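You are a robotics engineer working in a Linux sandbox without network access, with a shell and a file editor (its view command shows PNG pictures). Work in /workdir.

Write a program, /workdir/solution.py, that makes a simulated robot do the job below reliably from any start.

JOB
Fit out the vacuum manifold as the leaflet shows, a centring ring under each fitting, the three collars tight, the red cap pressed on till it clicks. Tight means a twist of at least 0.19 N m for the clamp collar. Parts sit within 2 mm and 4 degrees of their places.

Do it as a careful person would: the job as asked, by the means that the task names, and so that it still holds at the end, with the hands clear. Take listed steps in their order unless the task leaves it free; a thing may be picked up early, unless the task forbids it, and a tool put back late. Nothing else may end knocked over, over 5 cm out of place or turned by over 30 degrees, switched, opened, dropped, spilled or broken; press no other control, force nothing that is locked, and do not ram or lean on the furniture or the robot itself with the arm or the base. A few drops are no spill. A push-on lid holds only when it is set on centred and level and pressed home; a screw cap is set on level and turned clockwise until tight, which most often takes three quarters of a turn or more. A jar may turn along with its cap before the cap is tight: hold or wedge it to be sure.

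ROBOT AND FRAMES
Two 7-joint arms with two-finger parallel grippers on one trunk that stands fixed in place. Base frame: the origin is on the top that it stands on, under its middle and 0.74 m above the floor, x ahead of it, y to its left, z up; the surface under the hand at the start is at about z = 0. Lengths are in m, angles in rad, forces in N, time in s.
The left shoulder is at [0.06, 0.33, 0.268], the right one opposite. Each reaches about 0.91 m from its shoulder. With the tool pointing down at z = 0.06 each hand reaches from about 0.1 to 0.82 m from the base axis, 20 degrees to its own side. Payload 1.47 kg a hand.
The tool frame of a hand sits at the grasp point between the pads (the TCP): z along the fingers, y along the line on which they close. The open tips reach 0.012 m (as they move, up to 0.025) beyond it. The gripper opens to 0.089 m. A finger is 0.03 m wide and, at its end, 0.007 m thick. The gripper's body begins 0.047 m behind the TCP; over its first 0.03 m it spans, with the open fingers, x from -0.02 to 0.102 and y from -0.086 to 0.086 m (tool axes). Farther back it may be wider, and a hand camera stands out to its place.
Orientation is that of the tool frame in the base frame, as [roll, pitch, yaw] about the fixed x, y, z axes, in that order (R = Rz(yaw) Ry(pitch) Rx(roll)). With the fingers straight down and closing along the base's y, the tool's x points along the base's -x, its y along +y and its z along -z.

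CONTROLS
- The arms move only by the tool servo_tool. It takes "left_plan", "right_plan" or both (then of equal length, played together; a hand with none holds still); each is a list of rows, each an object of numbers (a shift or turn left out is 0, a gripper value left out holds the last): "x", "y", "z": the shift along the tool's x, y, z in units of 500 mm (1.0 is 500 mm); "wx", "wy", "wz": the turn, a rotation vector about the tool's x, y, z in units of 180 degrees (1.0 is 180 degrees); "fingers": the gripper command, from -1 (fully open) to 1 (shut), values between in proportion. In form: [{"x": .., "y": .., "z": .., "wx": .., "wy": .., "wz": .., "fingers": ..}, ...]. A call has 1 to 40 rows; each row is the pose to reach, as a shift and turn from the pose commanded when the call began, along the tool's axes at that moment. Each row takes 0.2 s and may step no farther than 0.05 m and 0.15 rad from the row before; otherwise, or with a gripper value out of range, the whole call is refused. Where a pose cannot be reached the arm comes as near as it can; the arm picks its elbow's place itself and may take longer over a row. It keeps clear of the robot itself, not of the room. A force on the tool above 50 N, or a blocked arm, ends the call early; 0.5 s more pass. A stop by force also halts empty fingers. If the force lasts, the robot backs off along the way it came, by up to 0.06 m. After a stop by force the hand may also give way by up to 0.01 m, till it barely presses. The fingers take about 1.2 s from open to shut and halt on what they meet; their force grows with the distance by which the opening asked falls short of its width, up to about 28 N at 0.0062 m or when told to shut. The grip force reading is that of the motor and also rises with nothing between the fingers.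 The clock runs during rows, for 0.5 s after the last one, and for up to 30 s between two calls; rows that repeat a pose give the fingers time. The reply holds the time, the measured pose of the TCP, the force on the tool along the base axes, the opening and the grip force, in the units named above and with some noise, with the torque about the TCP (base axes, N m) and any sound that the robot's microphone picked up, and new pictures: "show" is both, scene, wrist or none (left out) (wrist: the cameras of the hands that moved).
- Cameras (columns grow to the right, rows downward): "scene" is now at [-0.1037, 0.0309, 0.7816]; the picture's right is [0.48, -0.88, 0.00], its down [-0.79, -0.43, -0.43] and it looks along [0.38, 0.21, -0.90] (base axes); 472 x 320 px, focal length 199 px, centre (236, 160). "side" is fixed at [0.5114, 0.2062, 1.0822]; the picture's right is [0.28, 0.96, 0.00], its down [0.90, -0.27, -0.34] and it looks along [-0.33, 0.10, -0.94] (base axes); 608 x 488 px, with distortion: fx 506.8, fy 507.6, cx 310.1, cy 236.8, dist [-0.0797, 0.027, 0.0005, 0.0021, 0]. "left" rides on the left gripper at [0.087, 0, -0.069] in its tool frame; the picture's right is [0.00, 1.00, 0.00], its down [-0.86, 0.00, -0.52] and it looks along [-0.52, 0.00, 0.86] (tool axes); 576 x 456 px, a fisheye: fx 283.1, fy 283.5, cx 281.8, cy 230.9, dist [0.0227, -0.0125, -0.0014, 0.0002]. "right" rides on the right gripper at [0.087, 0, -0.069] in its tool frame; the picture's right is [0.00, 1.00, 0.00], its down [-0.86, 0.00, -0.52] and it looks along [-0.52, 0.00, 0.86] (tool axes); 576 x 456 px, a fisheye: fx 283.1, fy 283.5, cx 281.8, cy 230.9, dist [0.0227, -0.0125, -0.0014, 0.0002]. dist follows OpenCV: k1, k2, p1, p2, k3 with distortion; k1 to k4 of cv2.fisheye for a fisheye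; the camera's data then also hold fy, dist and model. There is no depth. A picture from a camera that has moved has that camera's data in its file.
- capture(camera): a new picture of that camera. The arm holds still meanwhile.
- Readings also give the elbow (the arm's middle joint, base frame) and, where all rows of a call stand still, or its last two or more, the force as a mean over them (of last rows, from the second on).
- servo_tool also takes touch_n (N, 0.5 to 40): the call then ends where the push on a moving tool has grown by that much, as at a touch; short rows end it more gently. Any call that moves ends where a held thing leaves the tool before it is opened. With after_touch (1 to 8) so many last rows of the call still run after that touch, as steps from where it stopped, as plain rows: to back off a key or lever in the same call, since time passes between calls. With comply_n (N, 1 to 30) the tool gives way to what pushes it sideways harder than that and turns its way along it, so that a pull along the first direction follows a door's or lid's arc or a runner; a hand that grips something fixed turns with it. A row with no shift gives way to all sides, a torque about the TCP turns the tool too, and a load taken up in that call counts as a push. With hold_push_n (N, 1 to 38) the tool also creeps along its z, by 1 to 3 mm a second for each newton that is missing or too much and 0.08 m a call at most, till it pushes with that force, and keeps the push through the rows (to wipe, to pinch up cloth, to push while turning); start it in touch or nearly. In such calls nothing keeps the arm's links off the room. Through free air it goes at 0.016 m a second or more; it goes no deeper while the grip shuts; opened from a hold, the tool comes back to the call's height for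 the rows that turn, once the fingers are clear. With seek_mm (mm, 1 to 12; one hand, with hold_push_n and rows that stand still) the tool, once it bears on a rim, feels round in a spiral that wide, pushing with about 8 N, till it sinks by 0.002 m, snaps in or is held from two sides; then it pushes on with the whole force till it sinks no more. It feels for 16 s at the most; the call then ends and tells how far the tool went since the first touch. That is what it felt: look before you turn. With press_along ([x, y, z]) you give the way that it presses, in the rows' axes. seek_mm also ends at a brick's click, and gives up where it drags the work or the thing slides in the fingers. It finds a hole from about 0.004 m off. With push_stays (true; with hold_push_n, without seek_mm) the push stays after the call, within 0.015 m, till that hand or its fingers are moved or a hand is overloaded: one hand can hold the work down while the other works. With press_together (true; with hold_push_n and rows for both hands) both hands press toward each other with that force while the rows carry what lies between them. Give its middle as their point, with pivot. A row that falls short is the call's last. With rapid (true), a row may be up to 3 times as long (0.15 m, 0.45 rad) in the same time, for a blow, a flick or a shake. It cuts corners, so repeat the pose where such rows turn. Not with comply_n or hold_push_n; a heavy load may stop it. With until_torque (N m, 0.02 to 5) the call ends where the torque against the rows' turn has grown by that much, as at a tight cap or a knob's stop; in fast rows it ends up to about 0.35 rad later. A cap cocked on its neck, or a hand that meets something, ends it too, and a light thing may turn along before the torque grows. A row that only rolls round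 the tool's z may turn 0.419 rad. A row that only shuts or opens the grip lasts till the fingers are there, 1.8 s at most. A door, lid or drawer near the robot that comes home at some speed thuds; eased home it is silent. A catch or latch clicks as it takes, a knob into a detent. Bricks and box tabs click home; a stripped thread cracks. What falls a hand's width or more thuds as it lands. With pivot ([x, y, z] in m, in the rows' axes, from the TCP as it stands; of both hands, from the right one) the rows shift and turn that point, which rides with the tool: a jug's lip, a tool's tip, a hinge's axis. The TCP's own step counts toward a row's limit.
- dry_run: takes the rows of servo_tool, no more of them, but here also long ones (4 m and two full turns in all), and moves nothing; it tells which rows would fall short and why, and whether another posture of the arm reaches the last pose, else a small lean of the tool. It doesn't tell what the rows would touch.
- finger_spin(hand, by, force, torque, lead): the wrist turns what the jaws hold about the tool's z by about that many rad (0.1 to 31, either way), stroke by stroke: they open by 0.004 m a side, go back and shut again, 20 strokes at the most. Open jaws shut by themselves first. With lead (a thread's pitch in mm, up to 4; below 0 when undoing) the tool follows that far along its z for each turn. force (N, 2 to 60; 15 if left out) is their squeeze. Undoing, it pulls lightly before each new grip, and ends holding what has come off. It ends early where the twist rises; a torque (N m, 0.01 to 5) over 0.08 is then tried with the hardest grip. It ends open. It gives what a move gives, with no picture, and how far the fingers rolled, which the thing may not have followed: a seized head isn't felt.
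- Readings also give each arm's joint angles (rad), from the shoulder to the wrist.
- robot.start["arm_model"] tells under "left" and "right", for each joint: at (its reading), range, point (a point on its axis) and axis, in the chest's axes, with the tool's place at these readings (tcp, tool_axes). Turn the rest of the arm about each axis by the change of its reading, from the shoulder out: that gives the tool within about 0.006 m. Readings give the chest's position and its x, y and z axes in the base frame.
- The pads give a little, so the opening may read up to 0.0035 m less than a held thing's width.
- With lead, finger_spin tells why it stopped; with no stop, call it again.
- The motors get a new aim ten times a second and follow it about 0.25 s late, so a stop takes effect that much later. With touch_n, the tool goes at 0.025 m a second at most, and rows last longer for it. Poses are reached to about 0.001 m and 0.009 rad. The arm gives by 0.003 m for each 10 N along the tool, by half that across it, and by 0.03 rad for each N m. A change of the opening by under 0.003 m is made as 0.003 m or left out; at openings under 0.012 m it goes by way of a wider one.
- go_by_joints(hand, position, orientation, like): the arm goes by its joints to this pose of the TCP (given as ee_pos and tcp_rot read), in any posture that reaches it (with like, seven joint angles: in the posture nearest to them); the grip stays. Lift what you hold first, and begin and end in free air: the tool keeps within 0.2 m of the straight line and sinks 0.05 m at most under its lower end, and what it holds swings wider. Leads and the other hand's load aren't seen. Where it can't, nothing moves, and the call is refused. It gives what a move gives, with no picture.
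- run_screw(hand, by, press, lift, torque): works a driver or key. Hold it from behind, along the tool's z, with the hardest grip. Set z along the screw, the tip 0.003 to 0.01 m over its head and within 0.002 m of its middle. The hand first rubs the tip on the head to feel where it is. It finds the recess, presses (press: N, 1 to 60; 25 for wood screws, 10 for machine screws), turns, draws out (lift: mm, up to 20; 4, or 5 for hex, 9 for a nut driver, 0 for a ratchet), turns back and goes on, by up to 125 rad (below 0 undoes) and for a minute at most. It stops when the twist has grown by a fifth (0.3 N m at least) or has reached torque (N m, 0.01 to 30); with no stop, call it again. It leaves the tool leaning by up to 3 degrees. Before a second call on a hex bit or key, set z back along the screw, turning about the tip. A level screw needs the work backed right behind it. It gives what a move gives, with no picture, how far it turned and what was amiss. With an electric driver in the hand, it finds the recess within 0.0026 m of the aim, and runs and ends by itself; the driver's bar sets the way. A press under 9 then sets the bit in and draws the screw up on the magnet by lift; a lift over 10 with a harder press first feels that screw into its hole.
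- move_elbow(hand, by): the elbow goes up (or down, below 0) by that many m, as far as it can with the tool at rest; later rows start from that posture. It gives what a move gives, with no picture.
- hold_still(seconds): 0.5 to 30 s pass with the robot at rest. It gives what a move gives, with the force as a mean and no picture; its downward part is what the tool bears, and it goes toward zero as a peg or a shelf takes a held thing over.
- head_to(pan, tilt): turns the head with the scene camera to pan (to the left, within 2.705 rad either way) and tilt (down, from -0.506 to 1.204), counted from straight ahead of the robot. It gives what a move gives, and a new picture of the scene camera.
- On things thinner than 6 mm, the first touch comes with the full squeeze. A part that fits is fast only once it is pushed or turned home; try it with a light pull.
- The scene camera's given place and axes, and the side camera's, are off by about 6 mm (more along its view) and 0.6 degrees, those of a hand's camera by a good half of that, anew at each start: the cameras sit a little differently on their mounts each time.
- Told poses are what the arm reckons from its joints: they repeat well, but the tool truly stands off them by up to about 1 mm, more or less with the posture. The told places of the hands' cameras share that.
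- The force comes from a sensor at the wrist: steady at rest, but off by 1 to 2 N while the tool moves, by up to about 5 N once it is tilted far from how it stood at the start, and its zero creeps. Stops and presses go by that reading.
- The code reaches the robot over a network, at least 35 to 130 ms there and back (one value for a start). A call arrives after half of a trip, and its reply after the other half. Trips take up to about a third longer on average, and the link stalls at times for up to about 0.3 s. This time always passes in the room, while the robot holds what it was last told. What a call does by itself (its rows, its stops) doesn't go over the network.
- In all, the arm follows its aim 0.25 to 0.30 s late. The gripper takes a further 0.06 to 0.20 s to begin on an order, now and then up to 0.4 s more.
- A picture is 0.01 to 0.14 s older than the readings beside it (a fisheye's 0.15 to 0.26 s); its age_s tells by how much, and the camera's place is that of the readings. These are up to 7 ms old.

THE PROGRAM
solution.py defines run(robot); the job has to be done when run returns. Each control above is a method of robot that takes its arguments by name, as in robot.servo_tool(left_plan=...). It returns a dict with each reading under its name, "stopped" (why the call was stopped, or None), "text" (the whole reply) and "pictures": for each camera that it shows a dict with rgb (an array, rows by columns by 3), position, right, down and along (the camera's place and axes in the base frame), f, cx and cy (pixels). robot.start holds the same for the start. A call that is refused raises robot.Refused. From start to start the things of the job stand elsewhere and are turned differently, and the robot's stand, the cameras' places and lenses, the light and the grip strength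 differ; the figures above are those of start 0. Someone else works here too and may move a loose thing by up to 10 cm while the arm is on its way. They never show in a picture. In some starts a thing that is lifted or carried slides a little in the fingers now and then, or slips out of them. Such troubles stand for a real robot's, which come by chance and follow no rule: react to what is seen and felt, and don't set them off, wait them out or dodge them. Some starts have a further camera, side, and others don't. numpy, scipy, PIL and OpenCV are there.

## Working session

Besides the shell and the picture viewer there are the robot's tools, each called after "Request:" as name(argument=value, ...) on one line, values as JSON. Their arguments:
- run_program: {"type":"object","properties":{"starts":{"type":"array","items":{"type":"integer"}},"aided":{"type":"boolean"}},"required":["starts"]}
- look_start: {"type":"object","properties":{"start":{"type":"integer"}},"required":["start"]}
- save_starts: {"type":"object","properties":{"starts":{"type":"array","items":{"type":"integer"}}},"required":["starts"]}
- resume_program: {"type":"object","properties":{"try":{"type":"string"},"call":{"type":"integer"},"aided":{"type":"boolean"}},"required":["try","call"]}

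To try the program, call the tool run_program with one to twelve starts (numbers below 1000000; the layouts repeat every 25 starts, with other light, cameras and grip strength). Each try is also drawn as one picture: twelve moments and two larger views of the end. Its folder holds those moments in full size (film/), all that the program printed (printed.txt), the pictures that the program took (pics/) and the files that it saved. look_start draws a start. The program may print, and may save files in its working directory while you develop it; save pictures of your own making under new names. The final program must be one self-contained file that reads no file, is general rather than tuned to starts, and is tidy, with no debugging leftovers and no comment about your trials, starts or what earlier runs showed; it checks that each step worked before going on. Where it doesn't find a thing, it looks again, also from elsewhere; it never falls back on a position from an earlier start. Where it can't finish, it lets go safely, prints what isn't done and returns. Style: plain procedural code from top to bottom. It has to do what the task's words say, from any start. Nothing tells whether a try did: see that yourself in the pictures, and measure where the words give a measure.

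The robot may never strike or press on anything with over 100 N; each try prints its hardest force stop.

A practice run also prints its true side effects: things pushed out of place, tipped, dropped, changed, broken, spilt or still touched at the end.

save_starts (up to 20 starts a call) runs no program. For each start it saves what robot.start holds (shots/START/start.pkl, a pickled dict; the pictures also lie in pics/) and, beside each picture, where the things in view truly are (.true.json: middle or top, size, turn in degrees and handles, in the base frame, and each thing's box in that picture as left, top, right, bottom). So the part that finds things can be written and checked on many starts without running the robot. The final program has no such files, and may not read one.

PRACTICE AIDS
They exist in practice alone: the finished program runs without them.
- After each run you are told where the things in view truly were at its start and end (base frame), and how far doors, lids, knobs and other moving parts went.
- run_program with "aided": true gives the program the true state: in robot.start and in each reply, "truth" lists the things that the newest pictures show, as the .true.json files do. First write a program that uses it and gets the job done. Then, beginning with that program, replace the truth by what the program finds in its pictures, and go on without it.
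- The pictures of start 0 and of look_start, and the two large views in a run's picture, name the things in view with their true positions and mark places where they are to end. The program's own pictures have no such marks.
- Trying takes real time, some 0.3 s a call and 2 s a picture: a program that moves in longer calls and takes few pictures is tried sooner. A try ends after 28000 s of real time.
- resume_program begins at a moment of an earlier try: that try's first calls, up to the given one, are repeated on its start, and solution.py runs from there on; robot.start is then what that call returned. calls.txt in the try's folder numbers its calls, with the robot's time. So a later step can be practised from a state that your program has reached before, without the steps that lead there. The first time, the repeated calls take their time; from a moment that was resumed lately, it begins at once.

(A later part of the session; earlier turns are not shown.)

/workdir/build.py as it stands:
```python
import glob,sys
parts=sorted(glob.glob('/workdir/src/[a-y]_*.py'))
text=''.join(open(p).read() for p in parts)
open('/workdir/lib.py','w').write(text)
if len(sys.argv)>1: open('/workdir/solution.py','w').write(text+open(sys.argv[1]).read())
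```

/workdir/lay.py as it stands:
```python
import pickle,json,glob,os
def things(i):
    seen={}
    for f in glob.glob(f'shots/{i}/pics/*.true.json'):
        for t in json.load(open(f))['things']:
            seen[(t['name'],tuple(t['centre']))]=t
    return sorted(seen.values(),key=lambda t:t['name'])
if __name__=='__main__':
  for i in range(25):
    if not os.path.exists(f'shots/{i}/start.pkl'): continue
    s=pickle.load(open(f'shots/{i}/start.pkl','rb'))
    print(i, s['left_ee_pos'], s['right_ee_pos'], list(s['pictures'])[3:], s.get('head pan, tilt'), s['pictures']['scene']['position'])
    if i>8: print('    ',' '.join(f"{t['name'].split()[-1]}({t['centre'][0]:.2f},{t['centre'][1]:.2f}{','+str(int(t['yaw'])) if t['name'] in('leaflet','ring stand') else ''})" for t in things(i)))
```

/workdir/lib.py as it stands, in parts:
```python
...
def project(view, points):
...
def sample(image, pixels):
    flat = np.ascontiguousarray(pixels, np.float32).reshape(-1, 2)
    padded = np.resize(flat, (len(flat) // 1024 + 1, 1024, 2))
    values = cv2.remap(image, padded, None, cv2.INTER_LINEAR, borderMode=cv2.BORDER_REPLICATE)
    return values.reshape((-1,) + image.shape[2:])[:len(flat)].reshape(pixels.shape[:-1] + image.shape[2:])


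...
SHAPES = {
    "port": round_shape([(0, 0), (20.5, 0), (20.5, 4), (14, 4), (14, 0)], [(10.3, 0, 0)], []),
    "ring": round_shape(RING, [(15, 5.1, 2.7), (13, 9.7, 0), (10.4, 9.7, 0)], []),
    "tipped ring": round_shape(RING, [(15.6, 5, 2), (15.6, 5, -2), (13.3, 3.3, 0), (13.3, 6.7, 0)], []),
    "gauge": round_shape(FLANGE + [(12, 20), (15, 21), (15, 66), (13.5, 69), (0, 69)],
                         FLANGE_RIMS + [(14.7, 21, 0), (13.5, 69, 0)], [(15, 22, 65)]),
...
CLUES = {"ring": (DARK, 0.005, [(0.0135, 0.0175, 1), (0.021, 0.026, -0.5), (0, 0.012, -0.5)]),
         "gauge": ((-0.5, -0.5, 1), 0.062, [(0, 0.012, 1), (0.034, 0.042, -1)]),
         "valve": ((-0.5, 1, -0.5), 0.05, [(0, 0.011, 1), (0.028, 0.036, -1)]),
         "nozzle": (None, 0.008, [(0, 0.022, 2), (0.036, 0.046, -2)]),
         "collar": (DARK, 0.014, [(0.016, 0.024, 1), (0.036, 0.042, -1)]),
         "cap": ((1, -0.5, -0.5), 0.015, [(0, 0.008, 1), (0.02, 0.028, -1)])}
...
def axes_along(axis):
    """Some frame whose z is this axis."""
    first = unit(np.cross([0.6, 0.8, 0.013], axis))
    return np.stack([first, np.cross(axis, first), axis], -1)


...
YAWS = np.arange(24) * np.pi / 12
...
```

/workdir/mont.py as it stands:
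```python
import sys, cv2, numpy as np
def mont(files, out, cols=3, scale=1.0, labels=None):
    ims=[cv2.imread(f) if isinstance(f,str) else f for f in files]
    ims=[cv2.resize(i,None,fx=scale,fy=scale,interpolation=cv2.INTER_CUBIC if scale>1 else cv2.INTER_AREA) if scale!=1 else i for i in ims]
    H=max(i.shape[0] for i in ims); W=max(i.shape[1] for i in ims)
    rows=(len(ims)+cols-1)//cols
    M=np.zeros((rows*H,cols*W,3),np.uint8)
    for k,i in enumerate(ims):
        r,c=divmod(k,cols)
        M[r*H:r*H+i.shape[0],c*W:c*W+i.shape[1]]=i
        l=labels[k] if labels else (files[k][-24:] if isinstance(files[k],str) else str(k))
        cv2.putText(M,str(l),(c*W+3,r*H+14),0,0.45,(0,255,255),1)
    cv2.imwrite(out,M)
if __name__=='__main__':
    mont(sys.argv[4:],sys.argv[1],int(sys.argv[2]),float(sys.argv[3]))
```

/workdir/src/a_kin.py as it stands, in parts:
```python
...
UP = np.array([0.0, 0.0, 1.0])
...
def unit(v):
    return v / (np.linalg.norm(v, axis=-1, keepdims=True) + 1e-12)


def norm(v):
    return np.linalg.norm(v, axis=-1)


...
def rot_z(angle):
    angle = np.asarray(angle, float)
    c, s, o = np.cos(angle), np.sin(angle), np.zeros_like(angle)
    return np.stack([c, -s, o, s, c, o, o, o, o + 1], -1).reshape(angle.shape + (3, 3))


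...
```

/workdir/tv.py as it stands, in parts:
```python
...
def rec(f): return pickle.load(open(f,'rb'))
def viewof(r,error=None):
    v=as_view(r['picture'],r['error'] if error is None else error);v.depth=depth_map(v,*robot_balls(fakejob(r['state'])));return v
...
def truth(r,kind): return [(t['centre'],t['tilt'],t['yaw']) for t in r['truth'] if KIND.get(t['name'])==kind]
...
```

```bash
cd /workdir && cat src/i_finish.py src/j_run.py hook.py x4.py ed.py lg.py sh.py tv.py t27.py t29.py
```

```text
# ---------------------------------------------------------------- tightening and pressing

TURNING_Z = 0.105
TURNING_OPENING = 0.063
LEAD = 0.00037
WANTED_TWIST = 0.26
LEAST_TWIST = 0.215


def way_to_turn(job, collar):
    """A way down to a collar with room for a long clockwise stroke."""
    options = []
    for hand, yaw in itertools.product(HANDS, YAWS):
        room = room_for(job, hand, [collar.port] + stack_on(job, collar.port))
        way = way_out(job, hand, (np.append(collar.foot[:2], TURNING_Z), pointing_down(yaw)), [0.11 * UP], room, TURNING_OPENING, None)
        if way:
            sweep = way.near + np.arange(13)[:, None] * 0.2 * np.eye(7)[6] * SIGN[hand][6]
            free = (clearance(hand, sweep, room, TURNING_OPENING) > 0.004) & (np.abs(sweep[:, 6]) < 2.7)
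            way.sweep = sweep[:np.append(free, False).argmin()]
            if len(way.sweep) > 4:
                options.append((way.cost + 20 / len(way.sweep), len(options), way))
    for _, _, way in sorted(options)[:8]:
        if parked_choice(job, OTHER[way.hand], [way.above, *way.sweep[::3]])[1] > 0.003:
            return way
    raise Setback(f"no room to turn the collar on port {collar.port + 1}")


def twist_home(job, hand):
    """Turn on in small steps till the twist is high enough or rises no more; gives the highest twist."""
    highest = 0.0
    for _ in range(25):
        highest = max(highest, reading(job, hand, "ft_torque")[2] - job.idle_twist)
        note("%.2f" % (reading(job, hand, "ft_torque")[2] - job.idle_twist))
        if highest > WANTED_TWIST:
            break
        place, axes = job.aim[hand]
        servo(job, hand, place, axes @ rot_z(0.03), rest=2)
    return highest


def tighten(job, collar):
    way = way_to_turn(job, collar)
    hand, stroke = way.hand, 0.2 * (len(way.sweep) - 1)
    travel(job, hand, way.above, way.sweep[::3])
    set_opening(job, hand, TURNING_OPENING)
    match, foot = fit_outline(look(job, hand), "collar", collar.foot, reach=0.004)
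    note("turn %s %.1f %.2f" % (hand[0], stroke, match), 1000 * (foot - collar.foot)[:2])
    if match < 0.6 * LEAST["collar"][1]:
        raise Setback(f"the collar on port {collar.port + 1} is not as it was left")
    start = np.append(foot[:2], TURNING_Z)
    job.back_out[hand] = job.aim[hand][0]
    bring(job, hand, np.zeros(3), start + way.shift)
    for target in (start + 0.01 * UP, start):
        if bring(job, hand, np.zeros(3), target, step=0.005, touch_n=6)["stopped"]:
            raise Setback("the fingers met something on their way to the collar")
    start, turned, twist = job.aim[hand][0], 0.0, 0.0
    while turned < 30 and twist < LEAST_TWIST:
        job.idle_twist = order(job, "hold_still", seconds=0.5)[f"{hand}_ft_torque"][2]
        if abs(set_opening(job, hand, 0) - HOLD["collar"][1]) > 0.004:
            raise Setback("the fingers did not get the collar")
        reply = servo(job, hand, start - LEAD * stroke * UP, way.axes @ rot_z(stroke), turn_step=0.12, until_torque=0.12)
        turned += max(to_rotvec(way.axes.T @ tool_pose(job, hand)[1])[2], 0.5)
        if reply["stopped"]:
            note("stop %.1f" % turned)
            twist = twist_home(job, hand)
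        set_opening(job, hand, TURNING_OPENING)
        servo(job, hand, start, way.axes, turn_step=0.4)
    rise(job, hand)
    if twist < LEAST_TWIST:
        raise Setback(f"the collar on port {collar.port + 1} does not get tight")
    collar.foot, collar.fast = np.append(collar.foot[:2], 0.067), True


def press_home(job, cap):
    """Press on the cap with the shut fingers till it clicks."""
    top = cap.foot + SHAPES["cap"].height * UP
    tips = tip_reach(0) * UP
    ways = [way_out(job, hand, (top + tips, pointing_down(yaw)), [0.07 * UP], room_for(job, hand, stack_on(job, cap.port)), 0.0, None)
            for hand, yaw in itertools.product(HANDS, YAWS)]
    way = min((way for way in ways if way), key=lambda way: way.cost, default=None)
    if not way:
        raise Setback("no hand gets over the cap")
    hand = way.hand
    travel(job, hand, way.above, [way.near])
    match, foot = fit_outline(look(job, hand), "cap", cap.foot, reach=0.005)
    if match < LEAST["cap"][1]:
        cap.port = None
        raise Setback("the cap is no longer on the nozzle")
    top = np.append(foot[:2], top[2])
    set_opening(job, hand, 0)
    job.back_out[hand] = job.aim[hand][0]
    for height in (0.06, 0.012, 0.006):
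        bring(job, hand, tips, top + height * UP, step=0.005, touch_n=6, rest=2)
    idle = reading(job, hand, "force")
    heard = bring(job, hand, tips, top - 0.004 * UP, step=0.001, touch_n=3)["text"]
    note("cap touch", 1000 * (point_of(job, hand, tips) - top))
    for _ in range(25):
        force = reading(job, hand, "force") - idle
        if "heard" in heard or force[2] > 44:
            break
        heard = shift_by(job, hand, 0.0002 * force * [1, 1, 0] - 0.0015 * UP, rest=2)["text"]
    note("%.0f/%.0f@%.1f" % (force[2], norm(force[:2]), 1000 * (point_of(job, hand, tips) - top)[2]))
    rise(job, hand)
    if "heard" not in heard:
        raise Setback("the cap did not click")
    cap.fast = True


# ---------------------------------------------------------------- the job

PORT_NAMES = ("GAUGE", "VENT", "PUMP")
STEPS = [("ring", 0), ("ring", 1), ("ring", 2), ("gauge", 0), ("valve", 1), ("nozzle", 2),
         ("collar", 0), ("collar", 1), ("collar", 2), ("cap", 2)]


def get_bearings(job):
    for hand in HANDS:
        job.aim[hand] = tool_pose(job, hand)
        stand_up(job, hand)
    for last_try in (False, False, True):
        try:
            if not job.manifold_for:
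                find_furniture(job)
            views = []
            for hand in sorted(HANDS, key=lambda hand: -norm(SHOULDER[hand][:2] - job.manifold[:2])):
                views += calibrate(job, hand)
            search(job, [mask_furniture(job, view) for view in views])
            return note_stand(job)
        except Setback as trouble:
            if last_try:
                raise
            note("SET:", trouble)
            print(f"Setback: {trouble}.")


def open_steps(job):
    """The steps (kind, port, part if it is there already) that are still to be done, in the leaflet's order."""
    steps = [(kind, port, next((part for part in stack_on(job, port) if part.kind == kind), None)) for kind, port in STEPS]
    return [(kind, port, part) for kind, port, part in steps if not part or kind in ("collar", "cap") and not part.fast]


def work_through(job):
    rounds = dict.fromkeys(STEPS, 0)
    while open_steps(job):
        kind, port, part = open_steps(job)[0]
        rounds[kind, port] += 1
        if rounds[kind, port] > 14:
            raise Setback(f"too many tries with the {kind}")
        try:
            for hand in HANDS:
                free_hand(job, hand)
            if not part:
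                move_on(job, kind, port)
            elif kind == "collar":
                tighten(job, part)
            else:
                press_home(job, part)
        except (Setback, job.robot.Refused) as trouble:
            note("SET:", trouble)
            print(f"Setback: {trouble}.")
            job.shunned.append(job.last_goal)


def run(robot):
    job = SimpleNamespace(
        robot=robot, state=dict(robot.start), aim={}, parts=[Part(kind) for kind in KIT], stand=None, manifold_for={},
        parked=dict.fromkeys(HANDS, True), grip=dict.fromkeys(HANDS), back_out=dict.fromkeys(HANDS),
        opened_to=dict.fromkeys(HANDS, FULL_WIDTH), last_seen=None, let_slip=False, margin=0.004, slack=0.016,
        trail=dict.fromkeys(HANDS), last_goal=PARKED, shunned=[], rng=np.random.default_rng(0),
        mount_error={camera: np.zeros(6) for camera in HANDS + ("scene",)})
    try:
        get_bearings(job)
        work_through(job)
    except (Setback, robot.Refused) as trouble:
        print(f"Giving up: {trouble}.")
    for hand in HANDS:
        try:
            free_hand(job, hand)
            if not job.parked[hand]:
                park(job, hand)
        except (Setback, robot.Refused) as trouble:
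            print(f"Setback: {trouble}.")
    left = ", ".join(f"{kind} on {PORT_NAMES[port]}" for kind, port, _ in open_steps(job))
    print(f"Not done: {left}." if left else "The manifold is fitted out.")


import pickle as _pk, os as _os, sys as _sys
np.set_printoptions(precision=1, suppress=True, linewidth=200)
_n = [0, 0]
_log = open("log.txt", "w")
def note(*a):
    first = str(a[0]) if a else ""
    _log.write(("\n" if first[:4] in ("ring", "gaug", "valv", "nozz", "coll", "cap2", "turn", "cap ", "SET:") else "") + " ".join(map(str, a)) + "; "); _log.flush()
_order = order
def order(job, control, **arguments):
    _n[1] += 1
    reply = _order(job, control, **arguments)
    if control == "capture":
        _n[0] += 1
        cam = arguments["camera"]
        f = _sys._getframe(); names = []
        while f and len(names) < 5: names.append(f.f_code.co_name); f = f.f_back
        if "calibrate" not in names: _log.write(f"v{_n[0]} ")
        _pk.dump(dict(camera=cam, picture=reply["pictures"][cam], truth=reply.get("truth"), tag=names[2:], call=_n[1],
                      error=job.mount_error[cam], manifold=getattr(job, "manifold", None), leaflet=getattr(job, "leaflet", None),
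                      mounts=dict(job.mount_error), manifold_for=dict(job.manifold_for), stand=job.stand,
                      parts=[(p.kind, p.foot, p.axis, p.port) for p in job.parts],
                      grip={h: g and (g.part.kind, g.foot, g.lean) for h, g in job.grip.items()},
                      state={k: v for k, v in job.state.items() if k.startswith(("left_", "right_", "t")) and k not in ("text", "truth")}),
                 open(f"v{_n[0]:03d}.pkl", "wb"))
    else:
        odd = [l for l in reply["text"].splitlines() if "heard" in l]
        if reply["stopped"] and not ("touch_n" in arguments or "until_torque" in arguments): odd.append(reply["stopped"][:90])
        if reply["stopped"] and "leaves" in reply["stopped"] + "" or reply["stopped"] and "held" in reply["stopped"]: odd.append(reply["stopped"][:90])
        if odd: _log.write(f"<<call {_n[1]} {control} {odd}>> ")
    return reply


# dev only: tip parts over on purpose to exercise the recovery
_put_on = put_on
_spoilt = set()
def put_on(job, way, port):
    part = way.grip.part; hand = way.hand
    if part.kind in _spoilt:
        return _put_on(job, way, port)
    _spoilt.add(part.kind)
    g = job.grip[hand]
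    high = int(job.manifold[0] * 1e6 + len(_spoilt)) % 2
    for lean in ((1.1, 0.9) if part.kind != "ring" and not high else (0.5, 0.3)):
        g2 = grip_at(part, g.foot, g.axis, lean)
        w = way_to_table(job, hand, g2, tool_pose(job, hand)[0])
        if w: break
    if not w: return _put_on(job, way, port)
    travel(job, hand, w.above, [w.near])
    down = 0.02 if high else 0.06
    shift_by(job, hand, -down * UP, touch_n=5)
    set_opening(job, hand, g.width + 0.016); shift_by(job, hand, down * UP); job.let_slip = True
    raise Setback("dropped on purpose")
import re
def sub(f,a,b,n=1):
    s=open('src/'+f).read(); assert s.count(a)>=1,(f,a); assert n==0 or s.count(a)==n,(f,a,s.count(a)); open('src/'+f,'w').write(s.replace(a,b))
def swap(f,name,new):
    s=open('src/'+f).read(); m=re.search(r'^def %s\(.*?(?=^\n\n|\Z)'%name,s,re.S|re.M); assert m,name
    open('src/'+f,'w').write(s[:m.start()]+new+s[m.end():])
import sys,re,glob
W=int(sys.argv[1]) if sys.argv[1].isdigit() else 300
for d in sys.argv[1+sys.argv[1].isdigit():]:
  for dd in sorted(glob.glob(f'runs/{d}')):
    print('==',dd)
    for l in open(dd+'/log.txt').read().splitlines():
        odd='<<' in l or 'SET' in l or l.count('touch')>2
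        if 'snap' in l: continue
        l=re.sub(r' +',' ',l); l=re.sub(r'(v\d+ )(?:v\d+ )+(v\d+ )',r'\1.. \2',l); l=re.sub(r"<<call \d+ \w+ \[[^>]*left the tool[^>]*>>","<<slip>>",l)
        l=re.sub(r'(\d{2,})\.\d?(?=[ \]])',r'\1',l)
        if odd: print(l[:W])
# usage: sh.py run kind n1 n2 ... : crop round the true place of the (tilted or loose) part with the program's belief overlaid
from tv import *
import sys
def show(run,kind,n,size=70,zoom=3):
    r=V(run,n);v=viewof(r)
    ts=[t for t in truth(r,kind) if t[0][2]<0.06]
    ts.sort(key=lambda t:-min(t[1],30)+(t[0][2]==0.021))
    if not ts: return None
    c=np.array(ts[0][0])
    bel=[(k,f,a) for k,f,a,p in r['parts'] if k==kind and f is not None and norm(f-c)<0.06]
    print(run,n,ts[0],[( (f+a*SHAPES[k].height/2).round(4),a.round(2)) for k,f,a in bel])
    return overlay(v,r['picture']['rgb'],bel,c,size=size,zoom=zoom)
if __name__=='__main__':
    ims=[]
    for a in sys.argv[1:]:
        run,kind,ns=a.split(':')
        ims+=[show(run,kind,int(n)) for n in ns.split(',')]
    ims=[i for i in ims if i is not None]
    while len(ims)%4 and len(ims)>4: ims.append(ims[0]*0)
    cv2.imwrite('v/a.png',np.vstack([np.hstack(ims[k:k+4]) for k in range(0,len(ims),4)]))
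import numpy as np,cv2,json,pickle,os,glob,time
from lib import *
from lay import things
from mont import mont
np.set_printoptions(precision=4,suppress=True,linewidth=200)
def pic(path):
    d=json.load(open(path.replace('.png','.json')));d['rgb']=cv2.imread(path)[:,:,::-1].copy()
    if 'dist' in d:d['dist']=np.array(d['dist'])
    return d
def fakejob(state): return SimpleNamespace(state=state)
def overlay(view,rgb,items,centre,size=70,zoom=4):
    c=project(view,np.array(centre,float)).astype(int)
    im=cv2.copyMakeBorder(rgb[:,:,::-1],400,400,400,400,0)[c[1]+400-size:c[1]+400+size,c[0]+400-size:c[0]+400+size]
    im=cv2.resize(im,None,fx=zoom,fy=zoom,interpolation=cv2.INTER_CUBIC)
    for kind,foot,axis in items:
        P,T=outline(kind,np.array(foot,float),np.array(axis,float),view.place);s=in_sight(view,P)
        for p,ok in zip((project(view,P)-c+size+.5)*zoom-.5,s):
            cv2.circle(im,(int(p[0]*16),int(p[1]*16)),12,(0,255,255) if ok else (255,0,255),-1,cv2.LINE_AA,4)
    return im
KIND={'centring ring':'ring','gauge head':'gauge','vent valve':'valve','hose nozzle':'nozzle','clamp collar':'collar','dust cap':'cap'}
def rec(f): return pickle.load(open(f,'rb'))
def viewof(r,error=None):
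    v=as_view(r['picture'],r['error'] if error is None else error);v.depth=depth_map(v,*robot_balls(fakejob(r['state'])));return v
def jobof(r):
    job=SimpleNamespace(state=dict(r['state']),parts=[],parked={h:False for h in HANDS},grip={h:None for h in HANDS},manifold=r['manifold'],leaflet=r['leaflet'],stand=r['stand'],manifold_for=r['manifold_for'],mount_error=r['mounts'],shunned=[],dead_ends=[],margin=0.004,slack=0.016,rng=np.random.default_rng(0),trail={h:None for h in HANDS})
    for k,f,a,p in r['parts']:
        q=Part(k);q.foot,q.axis,q.port=f,a,p;job.parts.append(q)
    return job
def V(run,n): return rec(glob.glob(f'runs/{run}')[0]+f'/v{n:03d}.pkl')
def truth(r,kind): return [(t['centre'],t['tilt'],t['yaw']) for t in r['truth'] if KIND.get(t['name'])==kind]
import lib; lib.note=lambda *a:print(*a)
from tv import *
from multiprocessing import Pool
def one(a):
    run,kind,ns=a
    rs=[V(run,n) for n in ns];job=jobof(rs[-1]);vs=[mask_parts(job,mask_furniture(job,viewof(r))) for r in rs]
    t=[t for t in truth(rs[-1],kind) if t[1]>5][0]
    t0=time.time();m,f,ax=pose_in(vs,kind,np.array(t[0])*[1,1,0]+[0.01,0,0],0.04);t1=time.time()
    p=[p for p in job.parts if p.kind==kind and p.foot is None][0];p.foot,p.axis=f-min(0,f[2]-rest_height(kind,ax))*UP,ax
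    pl=plan_move(job,p,None)
    return f"{a} {t} {m:.2f} {(f+ax*SHAPES[kind].height/2).round(3)} {ax.round(2)} {t1-t0:.1f}s plan {time.time()-t1:.1f}s "+(str((pl[0].hand,round(pl[0].cost,1),pl[0].axes[2].round(2),pl[0].grip.foot.round(3),round(pl[0].grip.lean,2),(pointing_down(0,pl[0].grip.lean)@pl[0].grip.axis)[2].round(2),job.margin)) if pl else 'none')
with Pool(2) as P:
    for l in P.imap(one,[('021_start15','ring',(50,51)),('021_start15','ring',(130,131)),('021_start15','ring',(141,142)),('021_start18','ring',(38,39)),('021_start21','collar',(252,253)),('021_start15','nozzle',(197,198)),('021_start14','nozzle',(71,72)),('021_start14','cap',(125,126)),('021_start15','gauge',(160,161))]): print(l)
from tv import *
import lib
r=V('022_start22',44);job=jobof(r);p=[p for p in job.parts if p.foot is None][0];p.foot=np.array([0.367,0.436,0.])
job.stand=np.array([0.417,0.477,np.radians(85)])
t=time.time();pl=plan_move(job,p,2);print(time.time()-t,pl[2],pl[0].axes[2],pl[0].grip.foot,job.margin)
rs=[V('022_start21',n) for n in (49,50)];job=jobof(rs[1]);vs=[mask_parts(job,mask_furniture(job,viewof(r))) for r in rs]
m,f,a=pose_in(vs,'gauge',np.array([0.154,0.61,0]),0.04);print(m,f,a,truth(rs[1],'gauge'))
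p=[p for p in job.parts if p.foot is None][0];p.foot,p.axis=f,a
t=time.time();pl=plan_move(job,p,0);print(time.time()-t,pl[2],pl[0].axes[2],pl[0].grip.foot,pl[0].grip.lean,pointing_down(0,pl[0].grip.lean)@pl[0].grip.axis,job.margin)
r=V('022_start23',90);job=jobof(r)
c=[p for p in job.parts if p.kind=='collar' and p.foot[2]>0.05][0];c.port=0
for h in HANDS: print(h,reading(job,h,'joint angles'))
w=way_to_turn(job,c);print(w.hand,w.above)
q,g=parked_choice(job,OTHER[w.hand],np.vstack([reading(job,w.hand,'joint angles'),w.above,*w.sweep[::3]]));print(q,g)
h=w.hand;room=beside_other_arm(job,h,room_for(job,h,cluttered=True))
print(clearance(h,[reading(job,h,'joint angles'),w.above],room,0.07))
```

```bash
cd /workdir && cat > t30.py <<'E'
from tv import *
import re
from multiprocessing import Pool
def colour_clue(view, kind, foot, axis):
    mix, height, annuli = CLUES[kind]
    circle = rot_z(YAWS)[:, :, 0]
    core = foot + (np.mean(annuli[0][:2]) * circle + height * UP) @ axes_along(axis).T
    inside, outside = (np.median(sample(view.colour, project(view, points)) @ mix) for points in (core, core.mean(0) + 0.04 * circle))
    return inside - outside
def one(d):
    out=[]
    s=open(d+'/log.txt').read()
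    for m in re.finditer(r'v(\d+) (?:<<[^>]*>>; )*inspect ([\d.]+)/(\d) \[([^\]]*)\] \[([^\]]*)\]',s):
        n=int(m[1]);foot=np.array(m[4].split(),float)/1000;axis=unit(np.array(m[5].split(),float))
        r=rec(f'{d}/v{n:03d}.pkl');r0=rec(f'{d}/v{n-1:03d}.pkl')
        lost={k for k,f,a,p in r['parts'] if f is None}
        if len(lost)!=1: continue
        kind=lost.pop()
        if kind=='nozzle': continue
        mid=foot+axis*SHAPES[kind].height/2
        err=min([norm(np.array(t[0])-mid) for q in (r,r0) for t in truth(q,kind)]+[1])
        out.append((kind,round(err*1000),float(m[2]),[round(float(colour_clue(viewof(q),kind,foot,axis)),2) for q in (r0,r)],d[5:],n))
    return out
with Pool(2) as P:
    o=sum(P.map(one,sorted(glob.glob('runs/02[12]_start*'))),[])
for l in sorted(o): print(*l)
E
export OMP_NUM_THREADS=1 OPENBLAS_NUM_THREADS=1; python3 build.py && python3 t30.py
```

```text
cap 0 0.61 [1.15, 0.98] 022_start18 237
cap 1 0.57 [1.14, 1.13] 021_start20 130
cap 1 0.58 [1.06, 0.97] 021_start14 126
cap 1 0.59 [0.87, 1.19] 021_start20 135
cap 1 0.59 [1.11, 0.95] 022_start23 114
cap 1 0.6 [1.01, 1.18] 021_start19 109
cap 1 0.6 [1.07, 1.14] 022_start15 161
cap 1 0.62 [1.15, 1.14] 021_start20 125
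cap 1 0.62 [1.17, 1.0] 022_start24 158
cap 1 0.68 [1.08, 0.85] 022_start18 231
cap 1 0.71 [1.07, 0.91] 022_start18 227
cap 2 0.59 [1.17, 1.1] 021_start14 131
collar 0 0.47 [1.09, 0.88] 021_start21 195
collar 0 0.56 [1.09, 1.16] 022_start23 85
collar 1 0.44 [1.03, 0.77] 021_start21 154
collar 1 0.44 [1.04, 0.87] 021_start21 189
collar 1 0.44 [1.2, 0.82] 021_start21 216
collar 1 0.47 [0.82, 0.71] 021_start14 106
collar 1 0.48 [1.09, 1.0] 022_start24 121
collar 1 0.49 [0.47, 0.73] 022_start24 147
collar 1 0.49 [0.95, 0.94] 021_start21 253
collar 1 0.5 [0.99, 0.79] 022_start23 101
collar 1 0.52 [0.56, 0.79] 022_start18 29
collar 1 0.54 [0.79, 0.72] 021_start14 104
collar 1 0.54 [0.89, 1.31] 021_start20 98
collar 1 0.58 [0.82, 0.97] 021_start20 103
collar 1 0.61 [0.49, 0.76] 022_start18 115
collar 1 0.61 [0.65, 0.75] 022_start18 133
collar 1 0.64 [0.5, 0.81] 022_start24 118
collar 1 0.65 [0.54, 0.55] 022_start18 113
collar 1 0.65 [0.54, 0.56] 022_start18 207
collar 1 0.66 [0.55, 0.57] 022_start18 159
collar 1 0.66 [0.57, 0.57] 022_start18 177
collar 2 0.21 [0.57, 0.77] 022_start18 182
collar 2 0.36 [0.84, 0.79] 022_start18 166
collar 2 0.38 [0.74, 0.71] 022_start24 116
collar 2 0.49 [0.39, 0.82] 021_start19 89
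collar 2 0.49 [0.97, 0.88] 022_start18 209
collar 2 0.5 [1.29, 1.43] 022_start18 107
collar 3 0.49 [0.75, 0.74] 021_start14 27
collar 4 0.44 [1.01, 0.85] 022_start15 138
collar 4 0.44 [1.13, 0.78] 022_start18 145
collar 35 0.22 [0.41, 0.51] 022_start18 118
collar 51 0.4 [-0.29, -0.03] 021_start21 203
collar 61 0.4 [0.38, 0.31] 022_start24 143
collar 79 0.19 [0.08, 0.19] 021_start21 198
collar 79 0.49 [0.15, 0.31] 021_start21 160
collar 81 0.39 [-0.13, 0.2] 021_start21 256
collar 83 0.42 [-0.11, 0.17] 021_start21 192
collar 83 0.48 [0.08, 0.14] 021_start21 224
collar 84 0.17 [0.21, -0.15] 021_start21 221
collar 94 0.61 [-0.13, -0.03] 021_start21 179
collar 118 0.47 [0.3, 0.46] 021_start21 149
collar 123 0.19 [0.04, 0.3] 022_start18 189
collar 129 0.06 [-0.04, 0.0] 022_start18 180
collar 135 0.35 [-0.03, -0.25] 022_start24 132
collar 139 0.26 [-0.14, 0.08] 021_start21 219
collar 141 0.01 [-0.06, -0.0] 022_start18 161
collar 165 0.34 [-0.15, -0.15] 021_start21 206
collar 168 0.18 [0.05, 0.13] 021_start21 243
collar 171 0.19 [0.25, 0.23] 021_start21 176
collar 226 0.26 [0.23, 0.15] 021_start21 167
collar 250 0.14 [0.14, 0.26] 022_start18 186
collar 267 0.22 [0.01, 0.17] 022_start18 164
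collar 285 0.38 [0.26, 0.13] 022_start18 129
collar 300 0.08 [0.07, -0.03] 022_start18 175
collar 303 0.0 [0.32, 0.38] 021_start21 157
collar 308 0.3 [0.36, 0.39] 021_start21 147
collar 317 0.02 [-0.03, 0.02] 021_start21 230
collar 382 0.2 [-0.02, 0.02] 021_start21 251
collar 412 0.01 [-0.06, -0.0] 022_start18 120
collar 441 0.24 [-0.09, -0.0] 021_start21 226
collar 460 0.21 [-0.09, -0.05] 021_start21 201
collar 539 0.36 [-0.01, -0.02] 021_start21 163
collar 682 0.33 [0.08, 0.06] 022_start18 124
collar 1000 0.15 [-0.12, 0.05] 021_start21 128
collar 1000 0.47 [0.89, 0.77] 021_start21 133
collar 1000 0.54 [0.68, 0.84] 021_start21 131
collar 1000 0.55 [0.67, 0.69] 021_start21 126
gauge 0 0.38 [0.53, 0.65] 021_start20 45
gauge 1 0.43 [0.63, 0.22] 021_start14 50
gauge 1 0.43 [0.67, -0.02] 022_start23 46
gauge 1 0.44 [-0.03, 0.6] 022_start15 80
gauge 1 0.46 [-0.03, 0.69] 022_start24 53
gauge 1 0.46 [0.67, 0.76] 021_start15 156
gauge 1 0.46 [0.68, 0.73] 021_start15 171
gauge 1 0.47 [0.5, 0.76] 021_start19 51
gauge 1 0.48 [0.52, 0.58] 022_start18 55
gauge 1 0.49 [0.77, 0.7] 021_start15 166
gauge 1 0.5 [0.73, 0.67] 021_start21 50
gauge 1 0.55 [0.76, 0.69] 021_start15 161
gauge 1000 0.31 [-0.1, -0.05] 022_start21 50
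ring 0 0.71 [1.02, 0.87] 022_start15 28
ring 0 0.72 [1.3, 1.14] 021_start18 181
ring 0 0.73 [0.98, 1.11] 022_start15 68
ring 0 0.73 [1.06, 1.07] 022_start22 66
ring 0 0.73 [1.06, 1.1] 022_start22 62
ring 1 0.66 [1.2, 1.15] 021_start18 36
ring 1 0.68 [1.26, 0.97] 021_start18 150
ring 1 0.69 [1.32, 1.13] 021_start19 32
ring 1 0.71 [1.1, 1.03] 022_start22 108
ring 1 0.72 [1.01, 0.96] 022_start22 114
ring 1 0.72 [1.02, 0.99] 022_start22 43
ring 1 0.72 [1.03, 0.97] 022_start22 58
ring 1 0.72 [1.03, 0.97] 022_start22 104
ring 1 0.72 [1.05, 0.98] 022_start22 70
ring 1 0.72 [1.05, 1.08] 022_start22 33
ring 1 0.72 [1.08, 0.97] 022_start22 120
ring 1 0.72 [1.13, 0.97] 022_start22 91
ring 1 0.73 [1.05, 0.98] 022_start22 87
ring 1 0.73 [1.07, 1.07] 022_start22 81
ring 1 0.73 [1.1, 1.03] 022_start22 98
ring 1 0.74 [1.06, 1.1] 022_start22 74
ring 1 0.74 [1.08, 0.98] 022_start22 27
ring 1 0.75 [0.85, 1.08] 022_start24 29
ring 1 0.75 [0.88, 1.01] 021_start15 86
ring 1 0.75 [0.97, 1.02] 021_start20 28
ring 1 0.75 [1.0, 0.91] 021_start15 25
ring 1 0.75 [1.17, 0.99] 022_start24 25
ring 1 0.76 [0.9, 0.87] 021_start18 34
ring 1 0.76 [0.9, 1.02] 021_start14 32
ring 1 0.76 [0.92, 0.91] 021_start15 60
ring 1 0.76 [0.92, 0.98] 021_start15 109
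ring 1 0.76 [0.94, 1.0] 021_start15 35
ring 1 0.76 [0.95, 0.99] 022_start21 32
ring 1 0.76 [0.99, 0.99] 021_start15 30
ring 1 0.76 [1.0, 0.88] 021_start15 147
ring 1 0.76 [1.0, 0.94] 021_start15 107
ring 1 0.76 [1.06, 1.03] 022_start24 35
ring 1 0.77 [0.9, 0.96] 021_start21 31
ring 1 0.77 [0.97, 1.02] 022_start18 37
ring 1 0.77 [1.0, 1.04] 021_start15 88
ring 1 0.77 [1.04, 1.08] 022_start23 28
ring 1 0.78 [0.93, 0.89] 021_start18 29
ring 1 0.78 [1.01, 1.04] 021_start15 58
ring 2 0.69 [1.16, 1.06] 021_start18 100
ring 2 0.69 [1.18, 1.05] 021_start18 123
ring 2 0.69 [1.19, 1.01] 021_start18 75
ring 2 0.7 [1.18, 1.0] 021_start18 206
ring 2 0.73 [1.07, 1.14] 021_start18 39
ring 3 0.27 [0.76, 0.83] 022_start18 35
ring 3 0.45 [0.91, 1.17] 021_start15 102
ring 5 0.44 [0.48, 1.47] 021_start15 142
ring 7 0.38 [0.64, 0.96] 021_start15 51
ring 8 0.39 [0.65, 0.76] 021_start15 64
ring 46 0.54 [0.5, 0.51] 022_start22 41
ring 53 0.28 [-0.21, -0.19] 022_start22 102
ring 67 0.43 [0.54, 0.1] 021_start18 170
ring 68 0.47 [0.14, 0.61] 021_start15 131
ring 72 0.38 [0.62, -0.12] 022_start22 118
ring 73 0.35 [0.6, -0.03] 022_start22 85
ring 73 0.35 [0.65, -0.03] 022_start22 112
ring 75 0.43 [0.33, 0.1] 022_start22 95
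ring 75 0.47 [0.16, 0.22] 022_start22 78
ring 76 0.54 [0.56, 0.18] 021_start15 32
ring 79 0.44 [0.08, 0.39] 022_start22 56
ring 82 0.56 [0.41, 0.31] 021_start18 176
ring 119 0.38 [0.07, 0.47] 021_start18 128
ring 123 0.24 [-0.21, -0.24] 021_start18 200
ring 123 0.29 [-0.18, -0.21] 021_start18 55
ring 123 0.29 [-0.18, -0.2] 021_start18 166
ring 124 0.25 [-0.15, -0.27] 021_start18 80
ring 125 0.25 [-0.26, -0.08] 021_start18 211
ring 172 0.68 [0.58, 0.41] 022_start15 45
ring 203 0.51 [0.2, 0.38] 022_start15 47
ring 204 0.26 [0.44, 0.62] 021_start18 154
ring 212 0.53 [0.76, 0.26] 022_start15 53
ring 255 0.31 [0.14, 0.32] 022_start15 61
ring 302 0.39 [-0.09, 0.25] 022_start15 50
ring 401 0.1 [0.04, 0.04] 021_start18 136
ring 898 0.38 [0.02, 0.28] 021_start15 72
valve 0 0.46 [0.52, 0.5] 021_start19 60
valve 0 0.46 [0.59, 0.58] 021_start15 182
valve 1 0.4 [0.6, 0.6] 022_start24 66
valve 1 0.44 [0.58, 0.6] 022_start24 72
valve 1 0.44 [0.59, 0.58] 022_start18 73
valve 1 0.46 [0.52, 0.46] 021_start20 56
valve 1 0.46 [0.57, 0.54] 022_start23 58
valve 1 0.46 [0.63, 0.36] 021_start21 61
valve 1 0.47 [0.46, 0.59] 022_start15 98
valve 1 0.48 [0.58, 0.52] 022_start15 92
valve 1 0.52 [0.46, 0.61] 022_start24 78
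valve 2 0.4 [0.61, 0.55] 022_start18 65
valve 2 0.43 [0.51, 0.53] 021_start14 61
```

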